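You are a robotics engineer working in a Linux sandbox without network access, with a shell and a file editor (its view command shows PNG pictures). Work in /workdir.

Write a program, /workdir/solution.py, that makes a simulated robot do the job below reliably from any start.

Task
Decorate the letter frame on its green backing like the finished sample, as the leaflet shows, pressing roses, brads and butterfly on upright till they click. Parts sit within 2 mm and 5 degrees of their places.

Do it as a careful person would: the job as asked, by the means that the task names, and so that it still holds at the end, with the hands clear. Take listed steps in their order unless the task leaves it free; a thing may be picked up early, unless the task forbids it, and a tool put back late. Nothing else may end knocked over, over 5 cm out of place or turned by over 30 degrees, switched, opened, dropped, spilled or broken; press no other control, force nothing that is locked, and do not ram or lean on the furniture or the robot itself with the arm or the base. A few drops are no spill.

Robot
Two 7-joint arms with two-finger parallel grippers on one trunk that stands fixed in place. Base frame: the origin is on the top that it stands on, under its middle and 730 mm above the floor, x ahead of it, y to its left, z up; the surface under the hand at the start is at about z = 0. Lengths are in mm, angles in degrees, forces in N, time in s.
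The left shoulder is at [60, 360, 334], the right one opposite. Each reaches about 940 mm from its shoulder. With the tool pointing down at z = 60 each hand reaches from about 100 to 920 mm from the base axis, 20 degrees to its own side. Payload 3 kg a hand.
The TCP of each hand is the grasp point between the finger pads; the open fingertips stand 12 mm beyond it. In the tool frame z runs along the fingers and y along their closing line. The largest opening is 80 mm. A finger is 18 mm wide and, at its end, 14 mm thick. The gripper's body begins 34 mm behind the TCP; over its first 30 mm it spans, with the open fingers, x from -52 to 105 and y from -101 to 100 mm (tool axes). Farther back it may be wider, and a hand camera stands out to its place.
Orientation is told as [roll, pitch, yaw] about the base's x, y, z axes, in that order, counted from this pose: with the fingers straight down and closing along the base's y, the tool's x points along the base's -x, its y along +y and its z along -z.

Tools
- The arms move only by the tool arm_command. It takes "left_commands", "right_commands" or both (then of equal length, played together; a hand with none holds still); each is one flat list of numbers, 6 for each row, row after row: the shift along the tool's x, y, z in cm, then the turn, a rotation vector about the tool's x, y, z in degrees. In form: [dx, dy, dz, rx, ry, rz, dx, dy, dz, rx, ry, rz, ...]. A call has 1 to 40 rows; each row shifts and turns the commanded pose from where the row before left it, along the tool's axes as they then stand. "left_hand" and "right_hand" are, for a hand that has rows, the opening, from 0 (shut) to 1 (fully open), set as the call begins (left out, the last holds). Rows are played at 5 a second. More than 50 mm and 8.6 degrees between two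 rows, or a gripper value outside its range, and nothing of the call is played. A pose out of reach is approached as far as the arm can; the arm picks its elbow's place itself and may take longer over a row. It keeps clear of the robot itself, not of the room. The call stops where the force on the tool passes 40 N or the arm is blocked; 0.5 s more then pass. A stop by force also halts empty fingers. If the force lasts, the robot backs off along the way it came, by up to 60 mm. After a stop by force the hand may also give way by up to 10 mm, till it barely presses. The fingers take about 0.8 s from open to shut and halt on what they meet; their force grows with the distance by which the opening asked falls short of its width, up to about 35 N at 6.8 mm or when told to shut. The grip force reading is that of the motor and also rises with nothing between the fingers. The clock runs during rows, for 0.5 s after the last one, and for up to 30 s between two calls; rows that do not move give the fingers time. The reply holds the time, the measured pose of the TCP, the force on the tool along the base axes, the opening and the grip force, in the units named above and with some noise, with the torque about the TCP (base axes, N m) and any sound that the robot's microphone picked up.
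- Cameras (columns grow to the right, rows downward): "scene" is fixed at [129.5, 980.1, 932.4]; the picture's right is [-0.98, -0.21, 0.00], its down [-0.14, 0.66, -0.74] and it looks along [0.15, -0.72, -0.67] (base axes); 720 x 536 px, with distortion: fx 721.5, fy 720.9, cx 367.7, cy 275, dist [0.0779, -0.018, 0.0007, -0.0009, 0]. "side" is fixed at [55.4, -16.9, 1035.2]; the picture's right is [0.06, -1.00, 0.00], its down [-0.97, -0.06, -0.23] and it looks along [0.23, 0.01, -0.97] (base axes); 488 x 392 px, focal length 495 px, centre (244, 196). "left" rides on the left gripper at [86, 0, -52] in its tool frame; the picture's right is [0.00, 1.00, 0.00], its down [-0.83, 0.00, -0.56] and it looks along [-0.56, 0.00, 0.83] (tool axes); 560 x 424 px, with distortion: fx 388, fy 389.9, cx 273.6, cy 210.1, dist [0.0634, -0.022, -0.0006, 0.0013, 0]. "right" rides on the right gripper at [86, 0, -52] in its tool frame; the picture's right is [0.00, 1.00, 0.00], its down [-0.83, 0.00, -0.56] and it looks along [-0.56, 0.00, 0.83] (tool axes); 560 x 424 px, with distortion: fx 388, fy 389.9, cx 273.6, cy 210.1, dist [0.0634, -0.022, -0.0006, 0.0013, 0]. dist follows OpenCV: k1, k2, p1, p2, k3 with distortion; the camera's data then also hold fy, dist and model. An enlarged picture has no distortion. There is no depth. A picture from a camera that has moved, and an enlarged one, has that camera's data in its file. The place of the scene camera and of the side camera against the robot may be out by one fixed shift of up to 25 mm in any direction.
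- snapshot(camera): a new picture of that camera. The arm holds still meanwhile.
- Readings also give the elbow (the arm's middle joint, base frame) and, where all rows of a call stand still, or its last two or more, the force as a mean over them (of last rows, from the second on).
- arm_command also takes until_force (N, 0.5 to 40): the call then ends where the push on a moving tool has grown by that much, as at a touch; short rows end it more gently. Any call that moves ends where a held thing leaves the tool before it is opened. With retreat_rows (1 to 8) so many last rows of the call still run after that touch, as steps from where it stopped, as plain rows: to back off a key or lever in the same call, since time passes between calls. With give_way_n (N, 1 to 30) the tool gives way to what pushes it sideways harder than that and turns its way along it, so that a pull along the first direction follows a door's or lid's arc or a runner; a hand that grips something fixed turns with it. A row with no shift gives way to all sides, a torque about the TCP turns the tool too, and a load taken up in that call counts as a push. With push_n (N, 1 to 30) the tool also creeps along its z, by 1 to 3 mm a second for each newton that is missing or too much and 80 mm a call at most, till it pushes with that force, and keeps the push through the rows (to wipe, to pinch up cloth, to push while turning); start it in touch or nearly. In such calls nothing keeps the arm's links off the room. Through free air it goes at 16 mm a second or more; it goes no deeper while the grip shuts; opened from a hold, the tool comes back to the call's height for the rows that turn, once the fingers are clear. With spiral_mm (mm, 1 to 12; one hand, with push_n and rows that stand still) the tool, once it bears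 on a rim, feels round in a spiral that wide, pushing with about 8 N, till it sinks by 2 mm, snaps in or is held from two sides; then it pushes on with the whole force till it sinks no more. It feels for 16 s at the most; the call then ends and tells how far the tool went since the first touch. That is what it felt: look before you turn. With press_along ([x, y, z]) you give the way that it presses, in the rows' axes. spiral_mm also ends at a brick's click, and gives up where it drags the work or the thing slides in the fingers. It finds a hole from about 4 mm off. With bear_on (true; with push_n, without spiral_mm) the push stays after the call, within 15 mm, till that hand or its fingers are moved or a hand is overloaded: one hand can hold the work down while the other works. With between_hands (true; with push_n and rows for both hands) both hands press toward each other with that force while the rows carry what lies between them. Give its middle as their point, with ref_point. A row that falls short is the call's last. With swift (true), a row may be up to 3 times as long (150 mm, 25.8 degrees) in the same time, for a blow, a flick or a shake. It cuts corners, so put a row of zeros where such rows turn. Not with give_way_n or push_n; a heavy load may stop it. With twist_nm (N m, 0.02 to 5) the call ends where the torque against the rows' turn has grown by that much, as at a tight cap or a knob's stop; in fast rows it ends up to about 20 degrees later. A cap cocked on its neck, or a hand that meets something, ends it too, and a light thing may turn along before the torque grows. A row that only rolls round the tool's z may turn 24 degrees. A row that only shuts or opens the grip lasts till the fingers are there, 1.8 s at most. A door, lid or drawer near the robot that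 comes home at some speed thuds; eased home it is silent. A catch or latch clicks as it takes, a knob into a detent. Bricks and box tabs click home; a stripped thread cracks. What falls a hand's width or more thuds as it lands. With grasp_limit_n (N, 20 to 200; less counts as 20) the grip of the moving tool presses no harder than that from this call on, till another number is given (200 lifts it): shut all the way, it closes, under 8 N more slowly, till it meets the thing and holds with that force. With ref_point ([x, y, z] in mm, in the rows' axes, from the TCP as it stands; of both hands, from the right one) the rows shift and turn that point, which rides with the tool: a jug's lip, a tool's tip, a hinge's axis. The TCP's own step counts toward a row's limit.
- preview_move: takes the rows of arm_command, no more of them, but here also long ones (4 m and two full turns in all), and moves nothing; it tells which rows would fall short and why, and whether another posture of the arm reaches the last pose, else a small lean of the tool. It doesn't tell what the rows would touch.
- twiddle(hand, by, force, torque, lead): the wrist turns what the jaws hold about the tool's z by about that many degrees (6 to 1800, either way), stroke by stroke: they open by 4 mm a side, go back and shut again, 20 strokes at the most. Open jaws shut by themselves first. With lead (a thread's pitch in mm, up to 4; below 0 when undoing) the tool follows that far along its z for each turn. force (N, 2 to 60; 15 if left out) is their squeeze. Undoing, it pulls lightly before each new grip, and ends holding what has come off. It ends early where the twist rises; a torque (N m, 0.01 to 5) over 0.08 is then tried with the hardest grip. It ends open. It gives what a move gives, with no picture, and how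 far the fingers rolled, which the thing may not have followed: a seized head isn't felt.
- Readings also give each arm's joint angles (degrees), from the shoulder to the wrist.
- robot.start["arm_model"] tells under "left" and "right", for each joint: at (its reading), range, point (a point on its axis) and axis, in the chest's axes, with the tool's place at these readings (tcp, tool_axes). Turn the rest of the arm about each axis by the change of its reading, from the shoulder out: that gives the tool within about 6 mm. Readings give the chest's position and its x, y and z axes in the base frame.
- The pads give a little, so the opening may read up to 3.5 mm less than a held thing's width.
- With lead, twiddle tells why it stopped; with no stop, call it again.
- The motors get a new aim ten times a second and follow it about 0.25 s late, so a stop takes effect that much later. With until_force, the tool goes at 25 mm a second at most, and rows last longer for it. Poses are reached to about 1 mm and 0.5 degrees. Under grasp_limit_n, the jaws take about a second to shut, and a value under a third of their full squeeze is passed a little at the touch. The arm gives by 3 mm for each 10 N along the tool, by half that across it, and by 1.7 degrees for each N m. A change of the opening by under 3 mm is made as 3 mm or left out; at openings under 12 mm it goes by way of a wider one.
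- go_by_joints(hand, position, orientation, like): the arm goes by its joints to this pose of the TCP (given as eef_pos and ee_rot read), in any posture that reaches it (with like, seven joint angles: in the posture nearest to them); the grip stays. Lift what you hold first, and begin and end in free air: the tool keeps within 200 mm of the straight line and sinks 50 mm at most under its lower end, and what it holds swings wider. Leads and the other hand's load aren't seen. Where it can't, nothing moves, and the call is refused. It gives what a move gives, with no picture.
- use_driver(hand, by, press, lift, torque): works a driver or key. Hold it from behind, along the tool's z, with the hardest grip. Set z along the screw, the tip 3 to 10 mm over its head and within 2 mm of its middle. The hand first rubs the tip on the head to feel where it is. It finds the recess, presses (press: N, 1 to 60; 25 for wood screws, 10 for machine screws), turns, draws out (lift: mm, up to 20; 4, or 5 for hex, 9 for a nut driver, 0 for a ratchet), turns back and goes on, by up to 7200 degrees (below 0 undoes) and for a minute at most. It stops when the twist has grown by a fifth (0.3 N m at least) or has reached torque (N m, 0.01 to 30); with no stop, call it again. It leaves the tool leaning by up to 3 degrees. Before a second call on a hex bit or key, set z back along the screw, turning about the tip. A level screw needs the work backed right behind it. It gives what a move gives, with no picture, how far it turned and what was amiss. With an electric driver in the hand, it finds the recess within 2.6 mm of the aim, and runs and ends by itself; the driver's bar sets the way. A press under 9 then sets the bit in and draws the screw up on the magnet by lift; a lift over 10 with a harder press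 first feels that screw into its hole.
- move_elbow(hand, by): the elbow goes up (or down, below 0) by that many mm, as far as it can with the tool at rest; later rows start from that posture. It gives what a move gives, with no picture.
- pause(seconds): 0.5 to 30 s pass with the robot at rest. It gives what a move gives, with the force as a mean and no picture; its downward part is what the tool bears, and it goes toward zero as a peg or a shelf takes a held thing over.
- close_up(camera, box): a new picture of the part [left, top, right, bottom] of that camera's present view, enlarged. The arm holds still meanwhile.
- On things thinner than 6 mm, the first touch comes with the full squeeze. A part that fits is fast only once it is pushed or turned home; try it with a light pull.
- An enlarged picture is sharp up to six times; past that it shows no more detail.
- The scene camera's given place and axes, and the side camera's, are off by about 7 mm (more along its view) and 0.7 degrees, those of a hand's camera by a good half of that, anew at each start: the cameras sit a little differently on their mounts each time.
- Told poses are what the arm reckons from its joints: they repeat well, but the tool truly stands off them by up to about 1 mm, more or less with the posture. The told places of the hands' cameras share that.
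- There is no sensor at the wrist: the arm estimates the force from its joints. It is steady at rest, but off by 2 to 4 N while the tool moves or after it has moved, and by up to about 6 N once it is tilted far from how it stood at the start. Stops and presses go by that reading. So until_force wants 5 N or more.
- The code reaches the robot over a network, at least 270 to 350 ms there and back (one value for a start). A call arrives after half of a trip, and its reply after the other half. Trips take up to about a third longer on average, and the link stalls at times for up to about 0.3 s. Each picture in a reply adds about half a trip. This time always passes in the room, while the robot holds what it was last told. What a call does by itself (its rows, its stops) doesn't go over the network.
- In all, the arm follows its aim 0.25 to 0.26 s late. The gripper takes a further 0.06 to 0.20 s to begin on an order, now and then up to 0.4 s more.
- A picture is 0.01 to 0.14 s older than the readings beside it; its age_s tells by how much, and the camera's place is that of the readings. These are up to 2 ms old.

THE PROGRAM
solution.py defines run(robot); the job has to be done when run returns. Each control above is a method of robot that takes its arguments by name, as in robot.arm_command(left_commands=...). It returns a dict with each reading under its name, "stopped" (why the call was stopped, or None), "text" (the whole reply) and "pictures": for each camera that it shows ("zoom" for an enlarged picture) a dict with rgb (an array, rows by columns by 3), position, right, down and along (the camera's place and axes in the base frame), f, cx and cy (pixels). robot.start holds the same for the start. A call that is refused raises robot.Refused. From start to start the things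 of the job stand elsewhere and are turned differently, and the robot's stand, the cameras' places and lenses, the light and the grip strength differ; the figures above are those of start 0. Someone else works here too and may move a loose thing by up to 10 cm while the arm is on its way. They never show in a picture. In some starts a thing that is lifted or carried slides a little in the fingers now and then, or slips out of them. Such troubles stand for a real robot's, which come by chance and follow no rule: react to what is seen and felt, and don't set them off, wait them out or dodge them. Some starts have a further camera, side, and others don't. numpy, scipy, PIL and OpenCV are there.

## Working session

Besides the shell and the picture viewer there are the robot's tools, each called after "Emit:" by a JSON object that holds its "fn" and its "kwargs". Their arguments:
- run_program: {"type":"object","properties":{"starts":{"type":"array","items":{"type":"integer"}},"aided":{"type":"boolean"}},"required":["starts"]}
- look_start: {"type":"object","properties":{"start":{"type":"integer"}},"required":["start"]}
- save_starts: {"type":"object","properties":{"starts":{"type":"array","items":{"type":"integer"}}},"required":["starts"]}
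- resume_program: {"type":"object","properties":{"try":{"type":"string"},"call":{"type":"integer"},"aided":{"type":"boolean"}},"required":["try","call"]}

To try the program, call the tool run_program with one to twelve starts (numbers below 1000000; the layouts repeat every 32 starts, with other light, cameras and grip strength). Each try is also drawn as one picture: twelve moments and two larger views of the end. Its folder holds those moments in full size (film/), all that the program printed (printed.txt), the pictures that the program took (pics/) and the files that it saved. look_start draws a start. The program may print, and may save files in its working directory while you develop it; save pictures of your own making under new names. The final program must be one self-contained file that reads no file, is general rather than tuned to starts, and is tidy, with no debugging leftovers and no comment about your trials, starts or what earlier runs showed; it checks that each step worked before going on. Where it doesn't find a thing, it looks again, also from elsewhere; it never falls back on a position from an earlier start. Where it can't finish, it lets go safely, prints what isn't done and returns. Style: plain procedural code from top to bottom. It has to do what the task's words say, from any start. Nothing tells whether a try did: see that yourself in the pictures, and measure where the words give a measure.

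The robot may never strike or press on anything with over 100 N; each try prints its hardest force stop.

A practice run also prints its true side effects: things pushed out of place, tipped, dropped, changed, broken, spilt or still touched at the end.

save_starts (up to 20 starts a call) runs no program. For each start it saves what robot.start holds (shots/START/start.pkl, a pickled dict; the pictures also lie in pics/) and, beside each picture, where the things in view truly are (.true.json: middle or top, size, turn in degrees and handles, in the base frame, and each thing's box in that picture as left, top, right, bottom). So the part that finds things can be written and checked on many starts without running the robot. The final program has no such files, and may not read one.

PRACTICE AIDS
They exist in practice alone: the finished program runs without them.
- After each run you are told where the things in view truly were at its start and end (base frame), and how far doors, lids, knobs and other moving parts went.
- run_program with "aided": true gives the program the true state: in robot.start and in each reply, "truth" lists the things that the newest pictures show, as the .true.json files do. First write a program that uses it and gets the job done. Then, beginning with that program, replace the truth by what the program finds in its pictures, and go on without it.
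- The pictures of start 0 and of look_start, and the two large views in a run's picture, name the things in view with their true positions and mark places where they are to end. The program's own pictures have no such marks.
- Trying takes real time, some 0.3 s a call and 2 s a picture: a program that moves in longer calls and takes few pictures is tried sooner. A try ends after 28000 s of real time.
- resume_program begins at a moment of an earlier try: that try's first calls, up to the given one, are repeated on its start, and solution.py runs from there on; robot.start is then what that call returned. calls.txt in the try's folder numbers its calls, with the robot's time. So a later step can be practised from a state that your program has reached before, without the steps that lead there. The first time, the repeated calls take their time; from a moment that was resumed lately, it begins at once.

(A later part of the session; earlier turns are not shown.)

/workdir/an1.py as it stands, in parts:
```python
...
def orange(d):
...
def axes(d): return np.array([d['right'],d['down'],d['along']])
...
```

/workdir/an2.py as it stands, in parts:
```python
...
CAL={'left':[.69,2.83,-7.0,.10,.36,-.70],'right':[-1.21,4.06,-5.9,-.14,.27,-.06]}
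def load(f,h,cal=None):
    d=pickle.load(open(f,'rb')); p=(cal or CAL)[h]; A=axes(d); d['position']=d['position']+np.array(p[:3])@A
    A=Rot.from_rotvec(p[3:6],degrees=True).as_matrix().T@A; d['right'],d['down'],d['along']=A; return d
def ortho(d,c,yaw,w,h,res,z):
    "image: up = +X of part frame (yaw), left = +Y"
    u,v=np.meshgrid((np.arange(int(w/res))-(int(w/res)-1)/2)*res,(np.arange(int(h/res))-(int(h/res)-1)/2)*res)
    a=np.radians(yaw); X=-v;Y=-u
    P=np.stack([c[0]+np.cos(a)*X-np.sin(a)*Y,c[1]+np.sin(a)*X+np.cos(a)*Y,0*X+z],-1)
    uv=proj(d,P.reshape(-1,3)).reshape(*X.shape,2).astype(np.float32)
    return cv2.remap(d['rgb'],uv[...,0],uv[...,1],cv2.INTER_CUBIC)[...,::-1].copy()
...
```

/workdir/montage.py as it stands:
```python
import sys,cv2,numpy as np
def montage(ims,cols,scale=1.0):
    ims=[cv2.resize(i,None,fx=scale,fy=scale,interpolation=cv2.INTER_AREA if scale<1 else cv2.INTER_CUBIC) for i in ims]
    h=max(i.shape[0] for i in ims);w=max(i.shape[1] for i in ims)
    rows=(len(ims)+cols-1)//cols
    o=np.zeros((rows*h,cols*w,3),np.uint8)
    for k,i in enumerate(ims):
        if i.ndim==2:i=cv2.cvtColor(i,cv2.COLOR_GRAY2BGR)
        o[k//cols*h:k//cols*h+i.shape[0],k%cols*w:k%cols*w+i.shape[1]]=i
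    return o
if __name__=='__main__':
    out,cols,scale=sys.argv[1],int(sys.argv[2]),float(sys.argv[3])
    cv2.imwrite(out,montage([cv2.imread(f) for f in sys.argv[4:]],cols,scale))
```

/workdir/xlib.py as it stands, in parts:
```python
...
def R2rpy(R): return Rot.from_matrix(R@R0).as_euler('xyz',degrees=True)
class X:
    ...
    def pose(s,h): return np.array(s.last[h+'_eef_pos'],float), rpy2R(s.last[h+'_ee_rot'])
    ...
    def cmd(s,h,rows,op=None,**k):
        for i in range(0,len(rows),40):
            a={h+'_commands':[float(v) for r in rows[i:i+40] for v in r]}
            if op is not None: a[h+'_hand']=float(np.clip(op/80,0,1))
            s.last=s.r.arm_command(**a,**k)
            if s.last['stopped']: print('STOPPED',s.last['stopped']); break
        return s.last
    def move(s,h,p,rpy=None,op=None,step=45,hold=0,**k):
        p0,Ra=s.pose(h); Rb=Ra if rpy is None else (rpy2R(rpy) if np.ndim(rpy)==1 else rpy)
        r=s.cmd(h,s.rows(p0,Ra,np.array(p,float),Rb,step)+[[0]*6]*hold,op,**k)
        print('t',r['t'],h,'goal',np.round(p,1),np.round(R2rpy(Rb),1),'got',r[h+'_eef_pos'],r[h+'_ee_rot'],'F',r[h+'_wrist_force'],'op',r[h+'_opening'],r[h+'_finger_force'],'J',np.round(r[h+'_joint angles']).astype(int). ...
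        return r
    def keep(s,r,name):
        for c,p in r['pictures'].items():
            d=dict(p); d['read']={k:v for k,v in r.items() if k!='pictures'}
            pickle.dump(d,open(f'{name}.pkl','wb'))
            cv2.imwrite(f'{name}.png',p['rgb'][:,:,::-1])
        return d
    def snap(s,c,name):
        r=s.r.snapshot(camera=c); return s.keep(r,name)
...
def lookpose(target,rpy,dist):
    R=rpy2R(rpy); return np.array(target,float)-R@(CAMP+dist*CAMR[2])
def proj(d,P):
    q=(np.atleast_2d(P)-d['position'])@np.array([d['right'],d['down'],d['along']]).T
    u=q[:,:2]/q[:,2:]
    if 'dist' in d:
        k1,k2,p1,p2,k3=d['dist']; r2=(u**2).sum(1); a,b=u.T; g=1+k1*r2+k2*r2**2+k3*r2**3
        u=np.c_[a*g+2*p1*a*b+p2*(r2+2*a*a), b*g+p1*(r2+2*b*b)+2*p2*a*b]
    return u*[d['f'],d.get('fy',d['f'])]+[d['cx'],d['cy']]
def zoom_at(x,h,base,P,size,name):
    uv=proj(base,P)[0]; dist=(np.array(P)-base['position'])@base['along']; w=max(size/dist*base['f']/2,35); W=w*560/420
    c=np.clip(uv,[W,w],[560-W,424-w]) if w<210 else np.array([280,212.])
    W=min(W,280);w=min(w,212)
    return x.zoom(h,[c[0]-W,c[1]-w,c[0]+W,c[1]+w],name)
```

View /workdir/v/a.png

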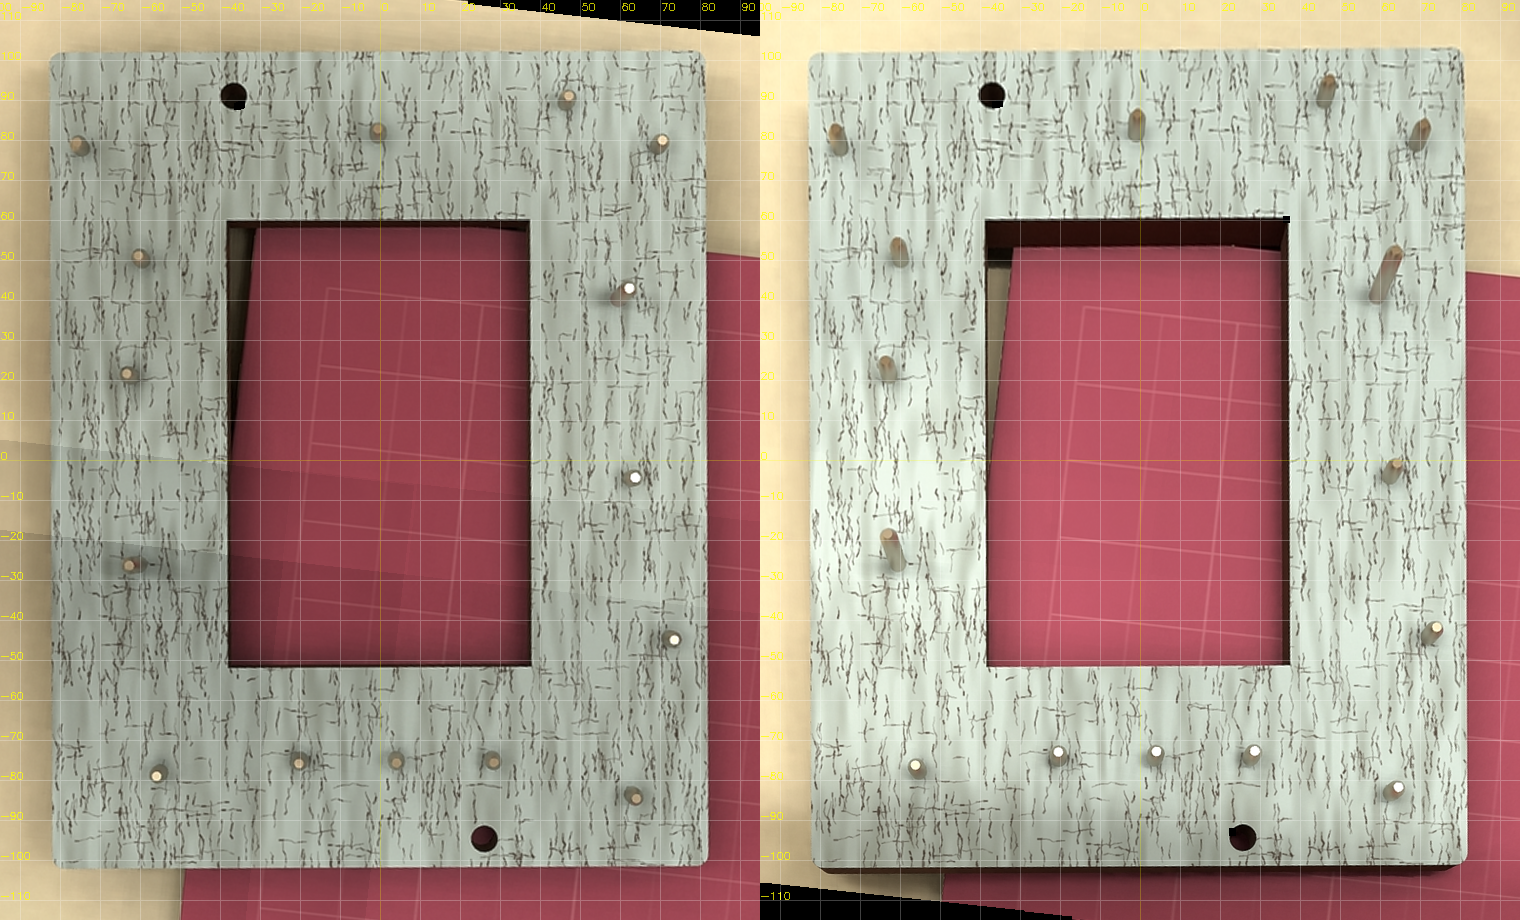

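```bash
cd /workdir; cat > truth.py <<'E'
import json,glob,numpy as np
def truth(s):
    return json.load(open(f'/workdir/shots/{s%32}/pics/000_scene.true.json'))['things']
E
python3 - <<'E'
from truth import *
import cv2
im=np.full((760,1400,3),255,np.uint8)
def P(x,y): return int(700-y),int(680-x)
for b in(360,-360):
    for r in(100,250,320): cv2.circle(im,P(60,b),r,(200,200,200))
    cv2.circle(im,P(60,b),770,(255,200,200))
for s in range(32):
    T=truth(s)
    if len(T)!=16: print(s,len(T))
    for t in T:
        x,y,z=t['centre']; rl=np.hypot(x-60,y-360); rr=np.hypot(x-60,y+360)
        cv2.circle(im,P(x,y),8 if 'crack' in t['name'] else 3,(0,0,255) if t['tilt']>20 else (0,160,0) if t['tilt']>1 else (0,0,0),-1)
        if min(rl,rr)<300 and max(rl,rr)>750 or x<150: print(s,t['name'],t['centre'],int(rl),int(rr),t['tilt'])
cv2.imwrite('v/a.png',im)
E
```

```text
0 cream frame rose [343.0, -358.0, 16.0] 771 283 0
1 curled swirl [160.0, -425.0, 8.0] 791 119 25
1 leaf collar [250.0, -413.0, 10.0] 796 197 0
1 leaf collar [276.0, -548.0, 10.0] 933 286 0
1 cream frame rose [166.0, -571.0, 11.0] 937 236 2
1 steel letter brad [120.0, -147.0, 6.0] 510 221 0
2 teal frame rose [208.0, -452.0, 15.0] 825 174 0
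2 teal frame rose [322.0, -475.0, 9.0] 875 286 0
3 teal frame rose [313.0, -378.0, 9.0] 780 253 0
3 pearl brad [128.0, -38.0, 7.0] 403 329 98
4 steel letter brad [218.0, 465.0, 6.0] 189 839 0
5 pink frame rose [292.0, -354.0, 16.0] 750 232 0
6 leaf collar [225.0, -388.0, 10.0] 765 167 0
6 pink frame rose [284.0, -461.0, 16.0] 851 245 0
6 teal frame rose [218.0, -479.0, 9.0] 853 197 0
7 bronze butterfly [180.0, 448.0, 13.0] 148 816 0
8 long swirl [196.0, -532.0, 11.0] 902 219 0
8 leaf collar [316.0, -418.0, 10.0] 819 262 0
8 cream frame rose [292.0, -501.0, 16.0] 891 271 0
8 teal frame rose [174.0, -470.0, 15.0] 837 158 0
11 leaf collar [311.0, -357.0, 10.0] 759 251 0
11 pink frame rose [214.0, -464.0, 16.0] 838 185 0
11 steel letter brad [58.0, -53.0, 6.0] 413 307 0
12 leaf collar [311.0, -457.0, 10.0] 854 269 0
12 cream frame rose [182.0, -536.0, 16.0] 904 214 0
12 teal frame rose [220.0, -475.0, 15.0] 850 197 0
13 leaf collar [275.0, -379.0, 10.0] 769 215 0
13 pink frame rose [155.0, -425.0, 10.0] 790 115 0
13 pearl brad [147.0, 10.0, 8.0] 360 380 137
14 leaf collar [311.0, -457.0, 10.0] 854 269 0
14 cream frame rose [200.0, -512.0, 16.0] 883 206 0
14 teal frame rose [233.0, -408.0, 15.0] 787 179 0
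15 leaf collar [288.0, -454.0, 10.0] 845 246 0
15 pink frame rose [237.0, -524.0, 16.0] 901 241 0
15 teal frame rose [250.0, -368.0, 15.0] 752 190 0
15 teal frame rose [156.0, -457.0, 9.0] 822 136 0
16 pearl brad [245.0, 372.0, 7.0] 185 755 99
17 pink frame rose [209.0, -398.0, 16.0] 772 153 0
17 teal frame rose [349.0, -335.0, 15.0] 752 290 0
19 pearl brad [315.0, 469.0, 8.0] 277 867 0
20 crackled frame [346.0, 372.0, 17.0] 286 785 0
20 bronze butterfly [212.0, 428.0, 13.0] 166 802 0
20 steel letter brad [159.0, 432.0, 6.0] 122 798 0
21 steel letter brad [235.0, 460.0, 9.0] 201 838 34
23 leaf collar [356.0, -330.0, 10.0] 750 297 0
23 pink frame rose [269.0, -414.0, 16.0] 801 215 0
23 teal frame rose [189.0, -392.0, 15.0] 762 132 0
24 crackled frame [347.0, 368.0, 16.0] 287 782 3
24 steel letter brad [140.0, -9.0, 6.0] 377 360 180
25 leaf collar [283.0, -454.0, 10.0] 843 242 0
25 cream frame rose [345.0, -425.0, 16.0] 835 292 0
25 pink frame rose [160.0, -451.0, 10.0] 817 135 0
25 teal frame rose [350.0, -363.0, 15.0] 778 290 0
26 bronze butterfly [180.0, 414.0, 13.0] 131 783 0
27 bronze butterfly [200.0, 396.0, 13.0] 144 768 0
28 pink frame rose [312.0, -355.0, 16.0] 758 252 0
29 cream frame rose [345.0, -425.0, 16.0] 835 292 0
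29 teal frame rose [235.0, -417.0, 15.0] 796 184 0
30 bronze butterfly [222.0, 379.0, 13.0] 163 756 0
30 steel letter brad [174.0, 434.0, 12.0] 135 802 0
31 cream frame rose [345.0, -425.0, 16.0] 835 292 0
31 pink frame rose [188.0, -456.0, 16.0] 825 160 0
31 teal frame rose [325.0, -478.0, 10.0] 878 290 59
31 teal frame rose [208.0, -407.0, 15.0] 781 155 0
31 pearl brad [129.0, 9.0, 7.0] 357 375 98
```

View /workdir/v/a.png

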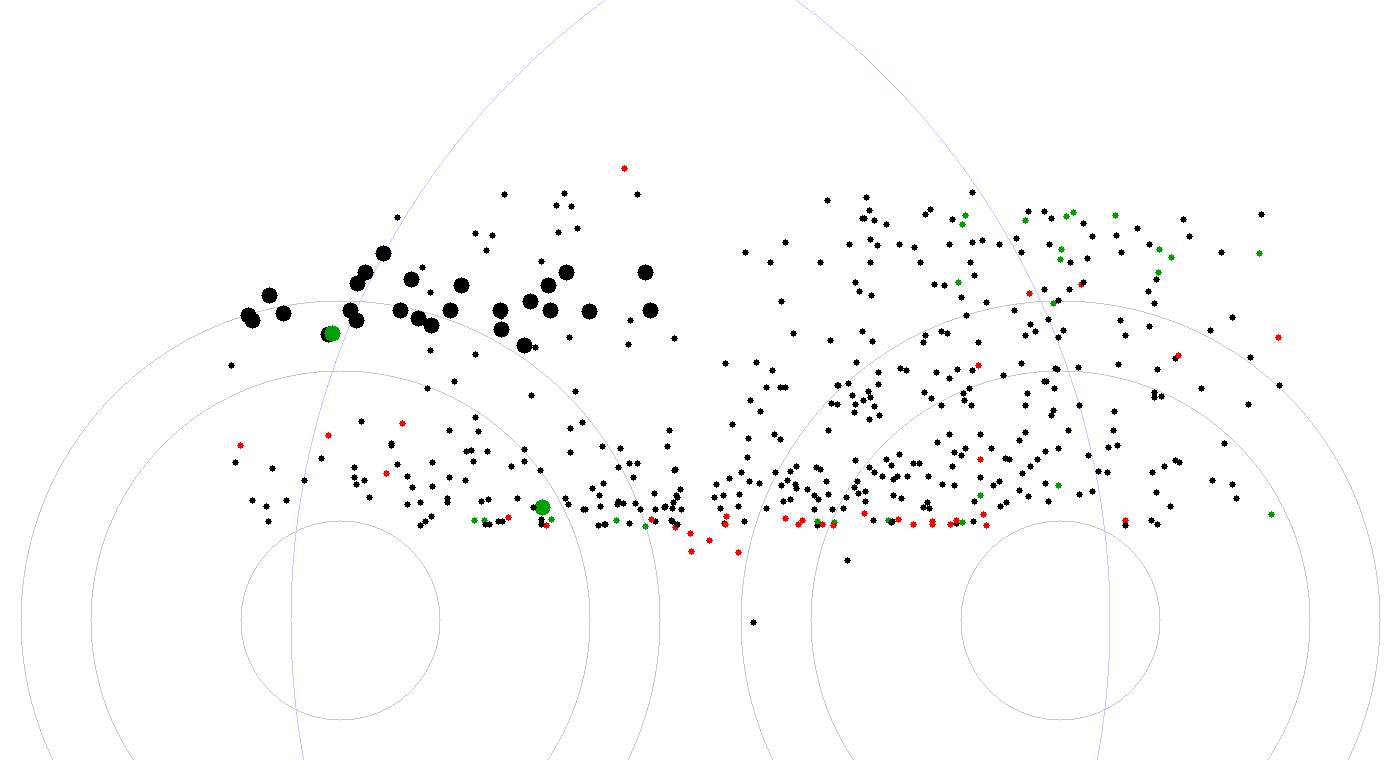

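```bash
cd /workdir
python3 - <<'E'
from an2 import *
ims=[]
for s in range(32):
    S=pickle.load(open(f'shots/{s}/start.pkl','rb'))
    best=max(('scene','side'),key=lambda c:-S['pictures'][c]['along'][2])
    o=ortho(S['pictures'][best],(300,0),0,1600,1000,4,6)
    for y in (360,-360): cv2.circle(o,(int(200-y/4),int(125+240/4)),18,(255,0,0))
    cv2.putText(o,str(s),(2,14),0,.5,(0,255,255)); ims.append(o)
cv2.imwrite('v/a.png',montage(ims,5))
E
```

```text
(no output)
```

View /workdir/v/a.png

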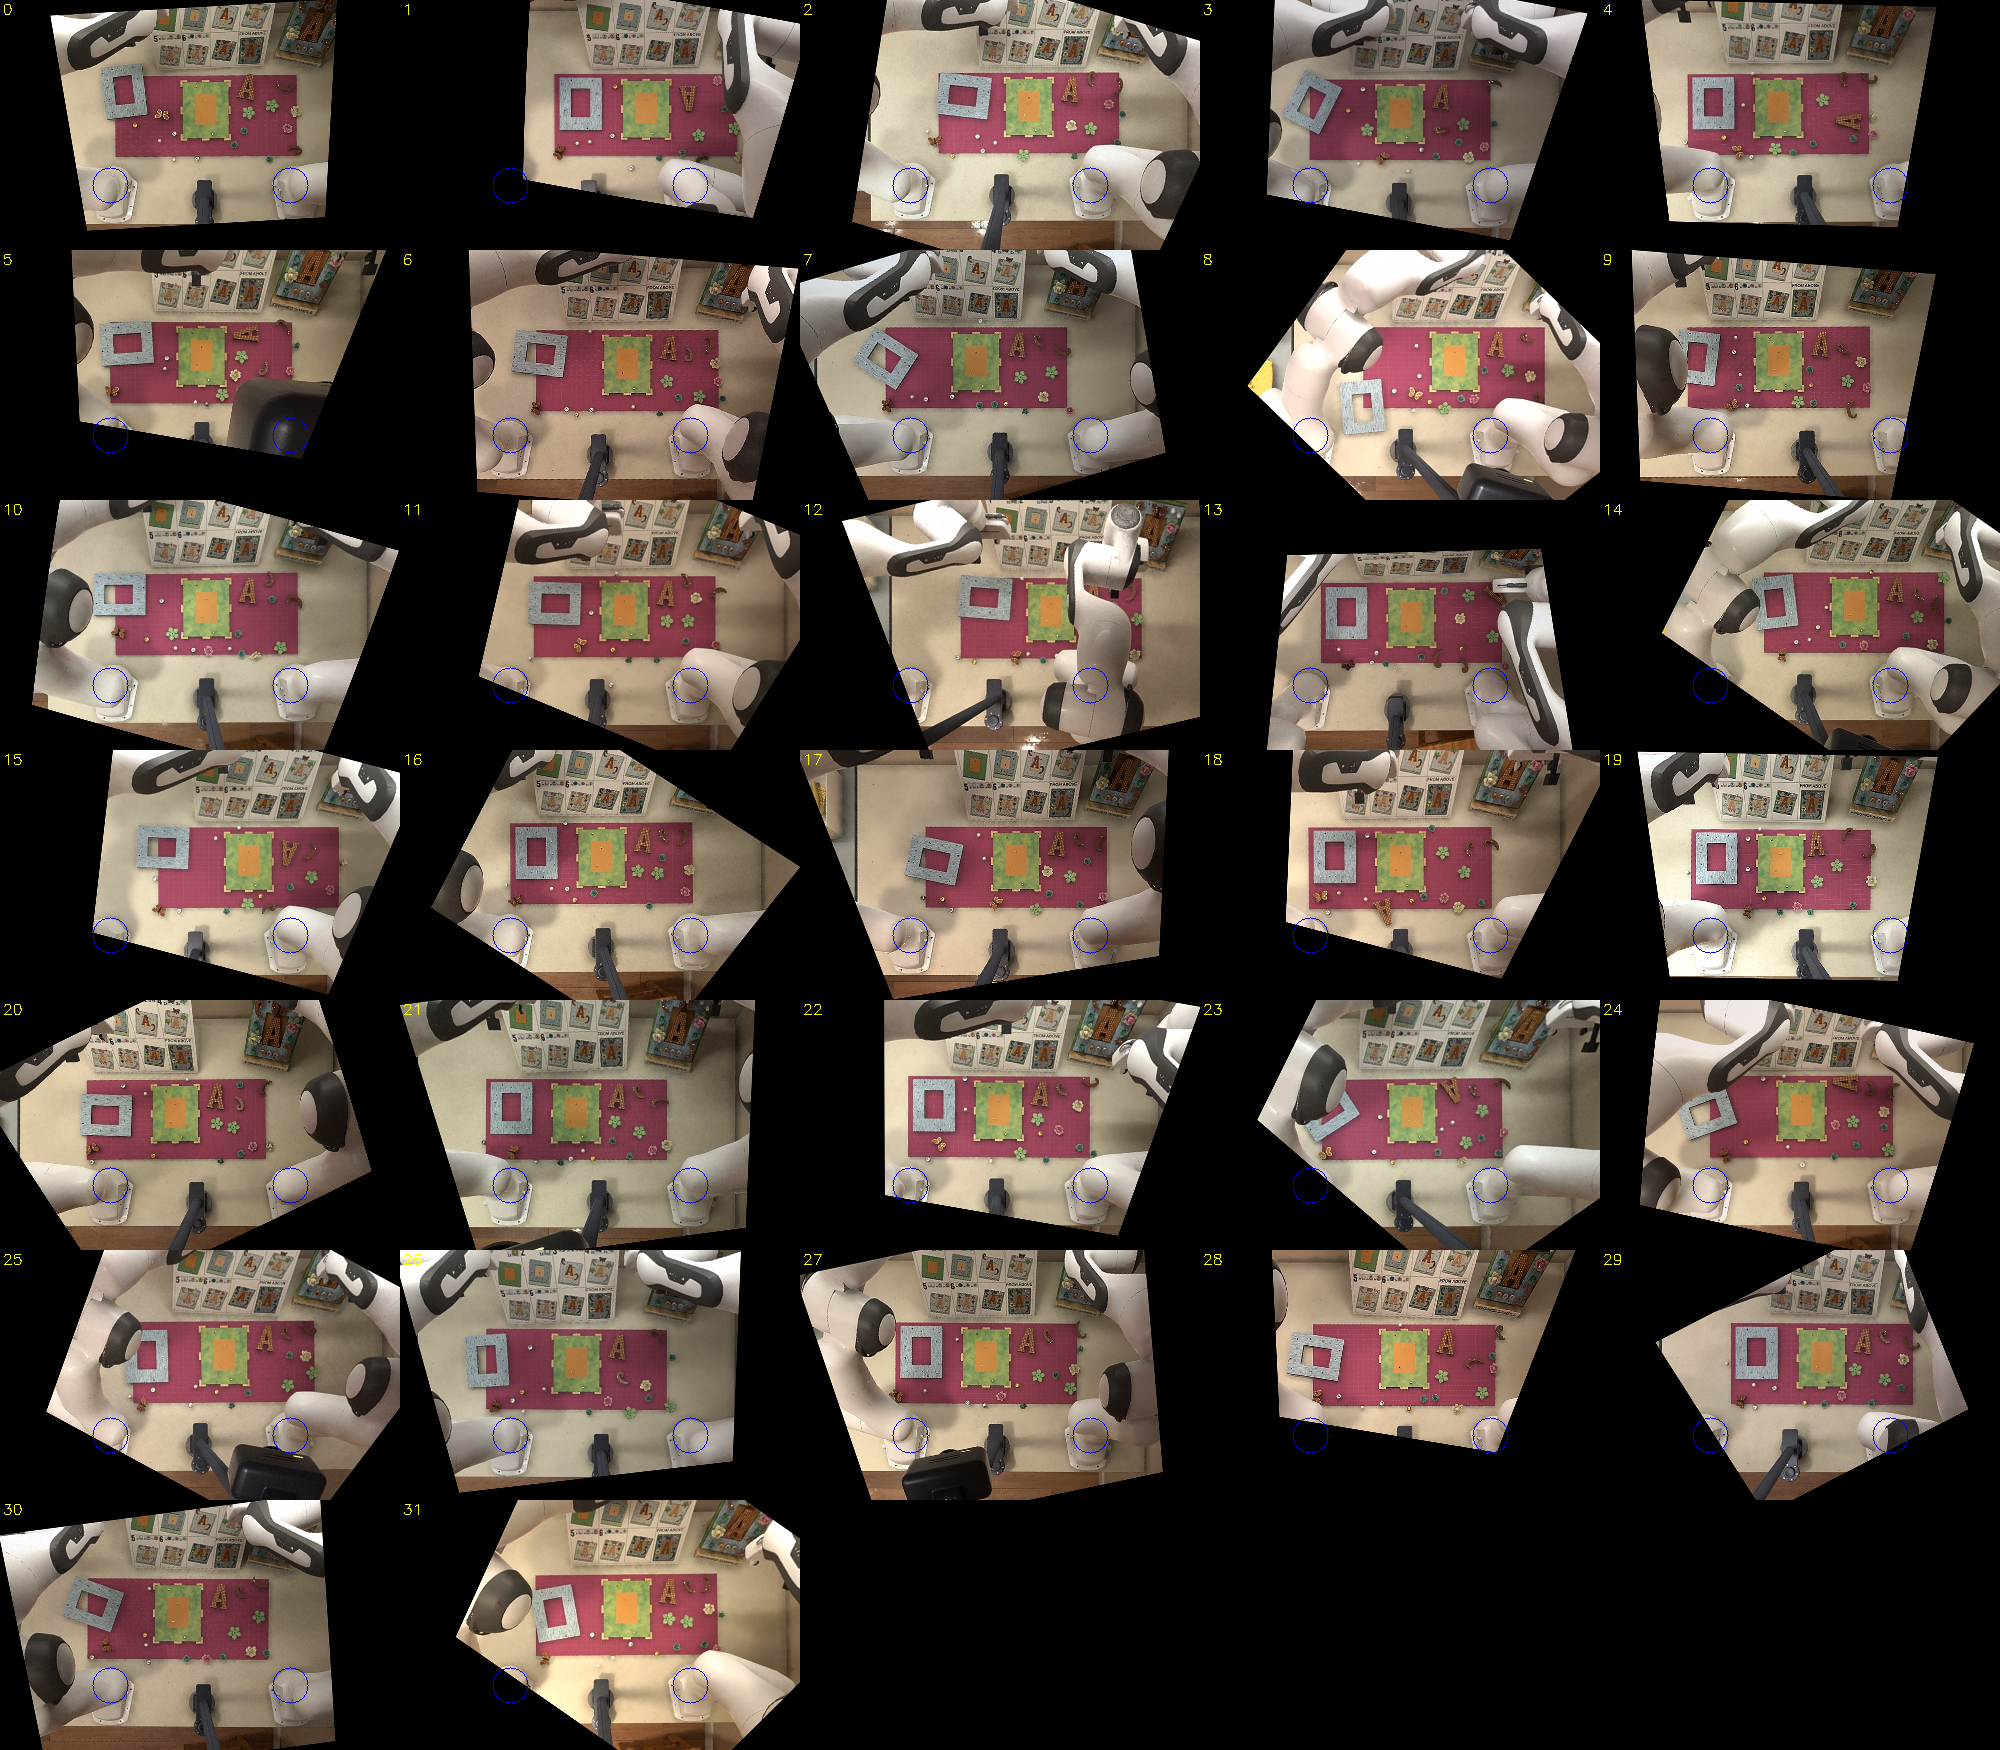

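```bash
cd /workdir; python3 - <<'E'
from an2 import *
ims=[]
for s,c in ((0,'scene'),(2,'side'),(26,'scene'),(25,'scene'),(14,'scene'),(8,'scene')):
    S=pickle.load(open(f'shots/{s}/start.pkl','rb')); d=S['pictures'][c]; im=d['rgb'][...,::-1].copy()
    print(s,d['position'], S['pictures']['side' if c=='scene' else 'scene']['position'])
    def line(a,b,col):
        P=np.linspace(a,b,30); z=(P-d['position'])@d['along']; P=P[z>50]
        if len(P)>1:
            q=(P-d['position'])@axes(d).T; P=P[np.abs(q[:,:2]/q[:,2:]).max(1)<.9]
            if len(P)>1: cv2.polylines(im,[proj(d,P).astype(np.int32)],False,col,1)
    for x in range(-200,900,100): line([x,-1000,0],[x,1000,0],(255,255,0) if x%500==0 else (160,160,160))
    for y in range(-1000,1001,100): line([-200,y,0],[800,y,0],(255,255,0) if y%500==0 else (160,160,160))
    ims.append(im)
cv2.imwrite('v/a.png',montage(ims,3,.9))
for s in range(32):
    S=pickle.load(open(f'shots/{s}/start.pkl','rb')); print(s,S['pictures']['scene']['position'].astype(int),S['pictures']['side']['position'].astype(int),end=' | ')
E
```

```text
0 [129.5 980.1 932.4] [  55.4  -16.9 1035.2]
2 [ -33.5  -40.4 1049.7] [443.5 628.9 692.9]
26 [ 256.3 1066.2  968.7] [  62.9   34.6 1036.9]
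25 [162.4 750.6 383.1] [-112.1  113.7 1334.5]
14 [-178.3  292.4  741. ] [ -38.    72.3 1339.5]
8 [454.2 608.9 662.4] [-106.6  157.1 1360.1]
0 [129 980 932] [  55  -16 1035] | 1 [  86 -175 1017] [287 622 427] | 2 [443 628 692] [ -33  -40 1049] | 3 [199 794 712] [  11   30 1083] | 4 [469 817 646] [-34  63 999] | 5 [599 680 688] [-124   64 1050] | 6 [161 666 675] [  16  -74 1046] | 7 [273 842 765] [  71  -26 1055] | 8 [454 608 662] [-106  157 1360] | 9 [193 757 773] [  17  122 1024] | 10 [  51   42 1041] [ 505  215 1381] | 11 [318 596 734] [ -25  -20 1051] | 12 [-84 315 819] [-111 -304 1358] | 13 [-96 298 878] [ 443  -59 1054] | 14 [-178  292  741] [ -38   72 1339] | 15 [471 389 813] [  47  -68 1026] | 16 [259 747 613] [  89   96 1019] | 17 [169 704 686] [ -36  -93 1010] | 18 [247 658 714] [-92  48 988] | 19 [103 795 687] [ -72   63 1000] | 20 [  37 -100 1050] [ 330  501 1382] | 21 [238 807 779] [ -77  -39 1058] | 22 [370 471 890] [ -39  -10 1025] | 23 [407 720 722] [ -59  188 1038] | 24 [  50   57 1121] [226 732 848] | 25 [162 750 383] [-112  113 1334] | 26 [ 256 1066  968] [  62   34 1036] | 27 [463 619 834] [-109  -70 1349] | 28 [110 761 714] [ -78   69 1029] | 29 [348 614 680] [  98 -193 1054] | 30 [221 905 713] [  88   74 1096] | 31 [452 597 603] [ 67  24 992] | 
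```

View /workdir/v/a.png

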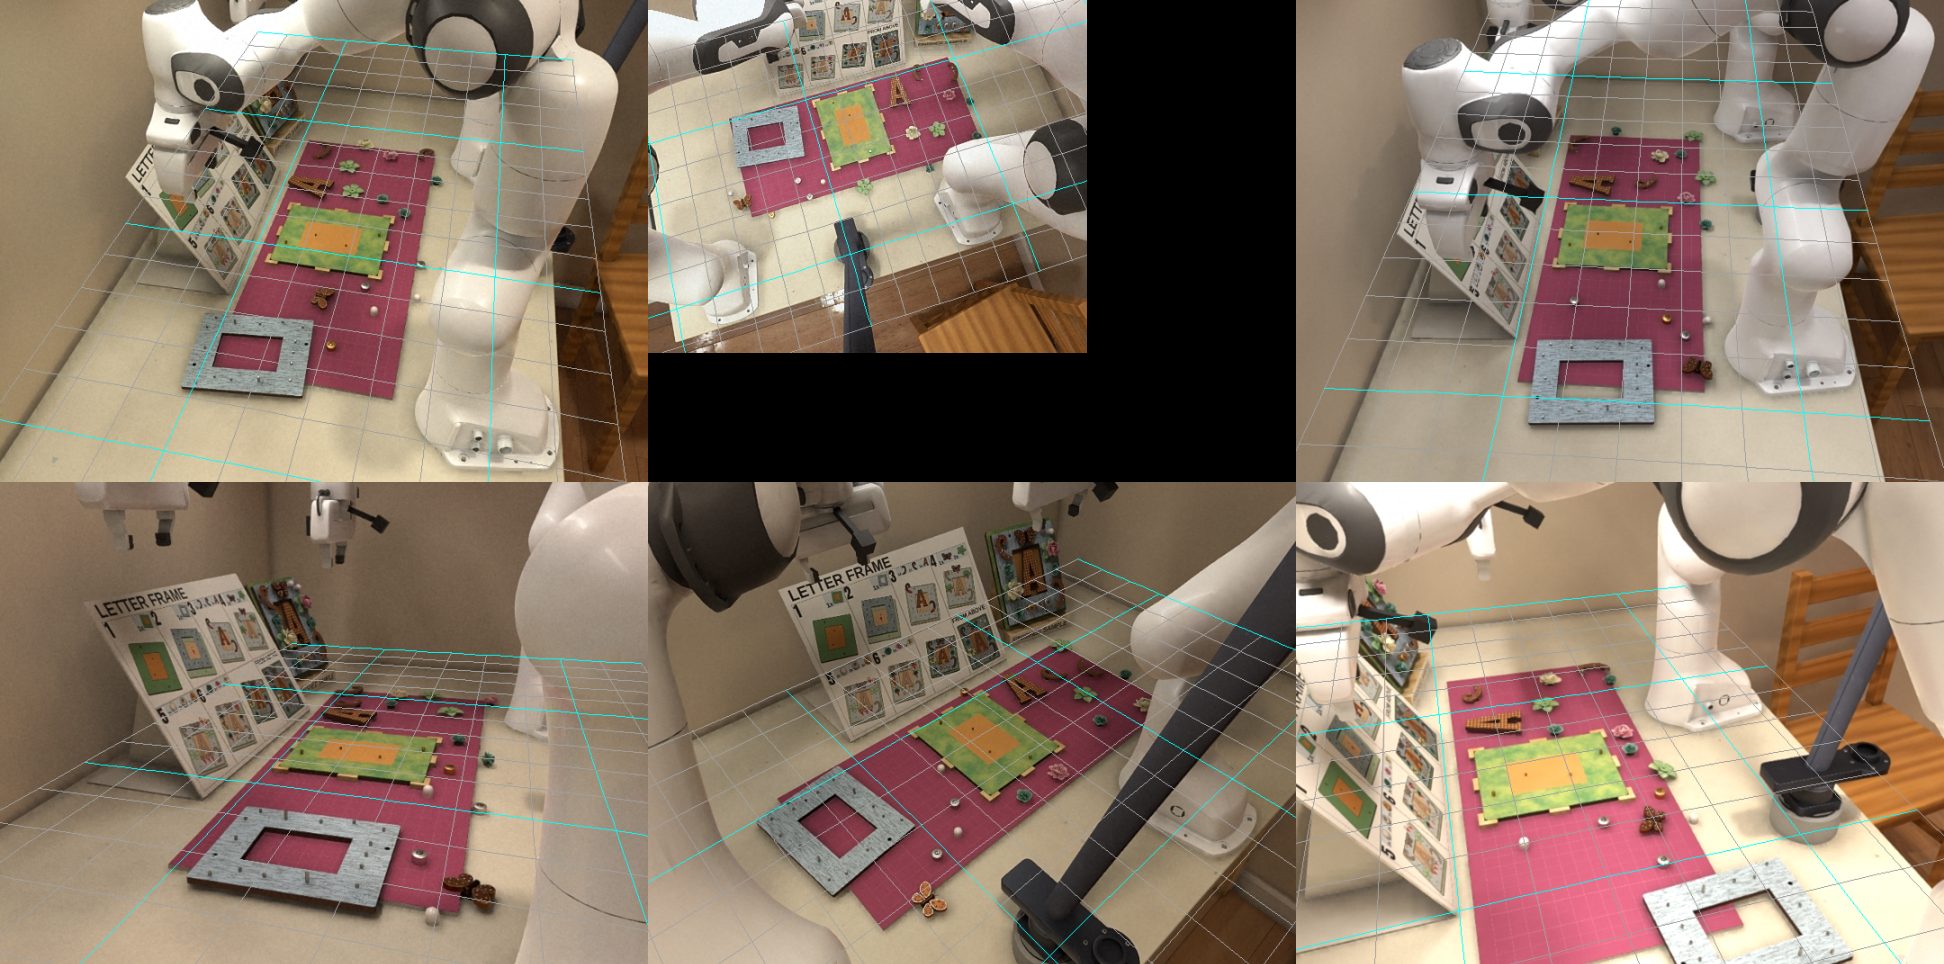

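```bash
cd /workdir; which gcc g++ cc clang; python3 -m pip list 2>/dev/null | head -30
cat > kin.py <<'E'
import numpy as np
from scipy.spatial.transform import Rotation as Rot
SHOULDER={'left':np.array([60.,360,334]),'right':np.array([60.,-360,334])}
SIDE={'left':-1.,'right':1.}
DH=[(0,0,0),(0,0,-90),(0,316,90),(82.5,0,90),(-82.5,384,-90),(0,0,90),(88,0,90)]
LOW=np.array([-164,-99,-164,6,-164,-33,-209.]); HIGH=np.array([164,99,164,174,164,179,119.])
def rx(a):
    a=np.radians(a);c,s,o=np.cos(a),np.sin(a),np.zeros(np.shape(a))
    return np.stack([o+1,o,o,o,c,-s,o,s,c],-1).reshape(np.shape(a)+(3,3))
def ry(a):
    a=np.radians(a);c,s,o=np.cos(a),np.sin(a),np.zeros(np.shape(a))
    return np.stack([c,o,s,o,o+1,o,-s,o,c],-1).reshape(np.shape(a)+(3,3))
def rz(a):
    a=np.radians(a);c,s,o=np.cos(a),np.sin(a),np.zeros(np.shape(a))
    return np.stack([c,-s,o,s,c,o,o,o,o+1],-1).reshape(np.shape(a)+(3,3))
def T(R): return np.swapaxes(R,-1,-2)
def wrap(a): return (a+180)%360-180
def links(h,J):
    J=np.atleast_2d(J); s=SIDE[h]
    q=J*[s,1,s,-1,s,-1,s]+[0,0,0,0,0,180,45*s]
    p=np.tile(SHOULDER[h],(len(J),1)); R=np.tile(np.eye(3),(len(J),1,1)); out=[]
    for i,(a,d,al) in enumerate(DH):
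        p=p+R[:,:,0]*a; R=R@rx(al)@rz(q[:,i]); p=p+R[:,:,2]*d; out.append((p,R))
    out.append((p+R[:,:,2]*207,R@rz(180-45*s)))
    return out
def postures(h,p,R,step=6):
    s=SIDE[h]; q7=np.arange(-162,163.,step)
    R6=R@rz(45*s-180)@rz(-q7)@rx(-90)
    v=SHOULDER[h]-(p-207*R[:,2]-88*R6[:,:,0]); d2=(v*v).sum(1)
    l1,l2=np.hypot(316,82.5),np.hypot(384,82.5)
    c=(l1*l1+l2*l2-d2)/(2*l1*l2); ok=np.abs(c)<1
    q7,R6,v,c=q7[ok],R6[ok],v[ok],c[ok]
    q4=np.degrees(np.arccos(c)-np.arctan(82.5/316)-np.arctan(82.5/384))-180
    a=np.radians(q4); vx=82.5-82.5*np.cos(a)-316*np.sin(a); vz=-384+82.5*np.sin(a)-316*np.cos(a)
    v6=np.einsum('nij,ni->nj',R6,v); out=[]
    c=vz/np.hypot(v6[:,0],v6[:,1]); ok=np.abs(c)<1
    for b in (1,-1):
        q6=np.degrees(np.arctan2(v6[:,0],v6[:,1])+b*np.arccos(np.clip(c,-1,1)))
        R5=R6@rz(-q6)@rx(-90); v5=np.einsum('nij,ni->nj',R5,v)
        q5=-np.degrees(np.arctan2(v5[:,1]*np.sign(vx),v5[:,0]*np.sign(vx)))
        R3=R5@rz(-q5)@rx(90)@rz(-q4)@rx(-90)
        for e in (1,-1):
            q1=np.degrees(np.arctan2(e*R3[:,1,2],e*R3[:,0,2])); q2=e*np.degrees(np.arccos(np.clip(R3[:,2,2],-1,1))); q3=np.degrees(np.arctan2(e*R3[:,2,1],-e*R3[:,2,0]))
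            out.append(np.c_[s*q1,q2,s*q3,-q4,s*q5,wrap(180-q6),s*q7-45][ok])
    J=np.concatenate(out)
    return J[((J>LOW)&(J<HIGH)).all(1)]
E
python3 - <<'E'
from kin import *
from xlib import *
import glob
for f in ['cal_left_0','cal_left_4','cal_left_5','pearl_2','cal_right_4','cal_right_5','teal_1']:
    r=pickle.load(open(f'runs/004_start0/{f}.pkl','rb'))['read']
    if 'left_eef_pos' not in r: print(list(r)); 
    h='right' if 'right' in f or 'teal' in f else 'left'
    p,R=links(h,r[h+'_joint angles'])[-1]; print(np.round(p[0]-r[h+'_eef_pos'],2),np.round(R2rpy(R[0])-r[h+'_ee_rot'],2))
    J=postures(h,p[0],R[0],1); pp,RR=links(h,J)[-1]; print(len(J),np.abs(pp-p).max(),np.abs(RR-R).max(),np.abs(J-r[h+'_joint angles']).max(1).min())
E
```

```text
['stopped', 'text', 'taken', 'truth']which: no gcc in (/usr/local/sbin:/usr/local/bin:/usr/sbin:/usr/bin:/sbin:/bin)
which: no g++ in (/usr/local/sbin:/usr/local/bin:/usr/sbin:/usr/bin:/sbin:/bin)
which: no cc in (/usr/local/sbin:/usr/local/bin:/usr/sbin:/usr/bin:/sbin:/bin)
which: no clang in (/usr/local/sbin:/usr/local/bin:/usr/sbin:/usr/bin:/sbin:/bin)
Traceback (most recent call last):
  File "<stdin>", line 8, in <module>
KeyError: 'left_joint angles'
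```

```bash
cd /workdir; python3 - <<'E'
from kin import *
from xlib import *
import glob
for s in (0,1,7,13):
  r=pickle.load(open(f'shots/{s}/start.pkl','rb'))
  for h in('left','right'):
    p,R=links(h,r[h+'_joint angles'])[-1]; print(np.round(p[0]-r[h+'_eef_pos'],2),np.round(R2rpy(R[0])-r[h+'_ee_rot'],2),end=' ')
    J=postures(h,p[0],R[0],1); pp,RR=links(h,J)[-1]; print(len(J),np.abs(pp-p).max(),np.abs(RR-R).max(),np.abs(J-r[h+'_joint angles']).max(1).min())
for h,J,P in (('left',[-11,-75,92,174,89,77,-30],[229.8,177.5,103]),('right',[-52,-28,69,174,59,31,-111],[337.1,-372.5,113.1])):
    p,R=links(h,J)[-1]; print(p-P,R2rpy(R[0]))
E
```

```text
[ 0.22 -0.61  0.6 ] [-0.06 -0.06  0.04] 200 9.094947017729282e-13 2.2092787668737124e-15 3.0009381459368107
[-0.06 -0.78 -0.05] [-0.01 -0.   -0.  ] 193 5.4569682106375694e-12 9.325044161595953e-15 1.0240697179142444e-12
[-0.77 -0.99 -0.65] [-0.06  0.06 -0.13] 123 9.094947017729282e-13 1.5150641158312439e-15 2.141208300463834
[-0.03 -0.18  0.04] [-0.07 -0.04 -0.03] 215 3.979039320256561e-13 1.5994150448506161e-15 0.7088328483269741
[0.03 0.04 0.46] [-0.05 -0.02  0.  ] 202 5.684341886080801e-13 1.4545656346065527e-15 1.314955620246348
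[-0.05  0.33 -0.13] [ 0.03  0.06 -0.02] 178 1.1368683772161603e-12 2.8372486651773166e-15 1.682388537117296
[ 0.19  0.33 -0.25] [ 0.04 -0.02 -0.03] 144 5.684341886080801e-13 1.6276043013352393e-15 1.026441645188659
[ 0.37 -0.29  0.36] [-0.   -0.08 -0.07] 211 5.115907697472721e-13 1.6835491334354913e-15 0.8622721588767179
[[ 1.35349778  2.9777985  -0.79271868]] [  0.09308175   2.51180312 -25.54667915]
[[-4.78428312  0.98289562 -2.80361793]] [4.16793568e-01 3.65363122e-02 7.03536872e+01]
```

```bash
cd /workdir
cat > run3.py <<'E'
def touch(x,h):
    return x.cmd(h,[[0]*6]*2)
def keepread(x,name):
    pickle.dump({k:v for k,v in x.last.items() if k!='pictures'},open(name+'_read.pkl','wb'))
def pick(x,h,P,yaw,op,z):
    x.move(h,[P[0],P[1],110],[0,0,yaw],op=op,hold=1)
    x.move(h,[P[0],P[1],z],[0,0,yaw],step=20,hold=2)
    r=x.cmd(h,[[0]*6]*7,op=0,grasp_limit_n=20); print('grip',r[h+'_opening'],r[h+'_finger_force'],r[h+'_wrist_force'])
    x.move(h,[P[0],P[1],110],[0,0,yaw],step=20,hold=2)
def put(x,h,P,yaw,op,z):
    x.move(h,[P[0],P[1],110],[0,0,yaw],hold=1)
    x.move(h,[P[0],P[1],z+.5],[0,0,yaw],step=20,hold=2)
    x.cmd(h,[[0]*6]*4,op=op)
    x.move(h,[P[0],P[1],130],[0,0,yaw],step=20)
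def show(x,h,n,sz):
    o='left' if h=='right' else 'right'; sg=1 if h=='right' else -1
    b=x.snap(h,n+'_own'); keepread(x,n+'_own'); p,R=x.pose(h); zoom_at(x,h,b,p+R[:,2]*8,sz,n+'_ownz')
    H=np.array([380,-40*sg,260.])
    for i,rpy in enumerate(([0,0,0],[0,0,90*sg],[90*sg,0,0],[60*sg,0,0])):
        x.move(h,H,rpy,hold=3); keepread(x,f'{n}_{i}'); p,R=x.pose(h)
        b=x.snap(o,f'{n}_{i}'); zoom_at(x,o,b,p+R[:,2]*8,sz,f'{n}_{i}z')
    x.move(h,H,[0,0,0])
def run(robot):
    x=X(robot)
    x.move('left',[400,350,330],[0,0,0]); x.move('right',[400,-350,330],[0,0,0])
    H=np.array([380,-40,260.])
    x.move('left',lookpose(H+[0,0,60],[0,-56,-90],380),[0,-56,-90])
    for i,(rpy,op) in enumerate((([0,0,0],80),([0,0,90],80),([0,0,90],30),([0,0,90],0),([90,0,0],30))):
        x.move('right',H,rpy,op=op,hold=5); keepread(x,f'hand_{i}'); b=x.snap('left',f'hand_{i}'); zoom_at(x,'left',b,H,70,f'hand_{i}z')
    x.move('right',H,[0,0,0])
    x.move('left',lookpose(H+[0,0,-6],[0,-56,-90],250),[0,-56,-90])
    for n,P,yaw,op,z,sz in (('letter',[441,-170],-12,70,20,110),('long',[452,-316],-96,40,19.5,80),('collar',[339,-172],30,75,19.5,65),('teal',[268,-154],0,45,19.5,40)):
        pick(x,'right',P,yaw,op,z); show(x,'right',n,sz); put(x,'right',P,yaw,op,z)
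    x.move('right',[400,-350,330],[0,0,0])
    x.move('left',[400,350,330],[0,0,0])
    H=np.array([380,40,260.])
    x.move('right',lookpose(H+[0,0,-6],[0,-56,90],250),[0,-56,90])
    for n,P,yaw,op,z,sz in (('butterfly',[333,165],-10,75,19.5,65),('e',[258,118],0,40,19.5,35),('pearl',[231,176],0,35,19.5,35)):
        pick(x,'left',P,yaw,op,z); show(x,'left',n,sz); put(x,'left',P,yaw,op,z)
    x.move('left',[400,350,330],[0,0,0])
    x.move('right',lookpose([0,0,80],[0,-20,130],420),[0,-20,130]); x.snap('right','pole')
E
cat xlib.py run3.py > solution.py
```

```text
(no output)
```

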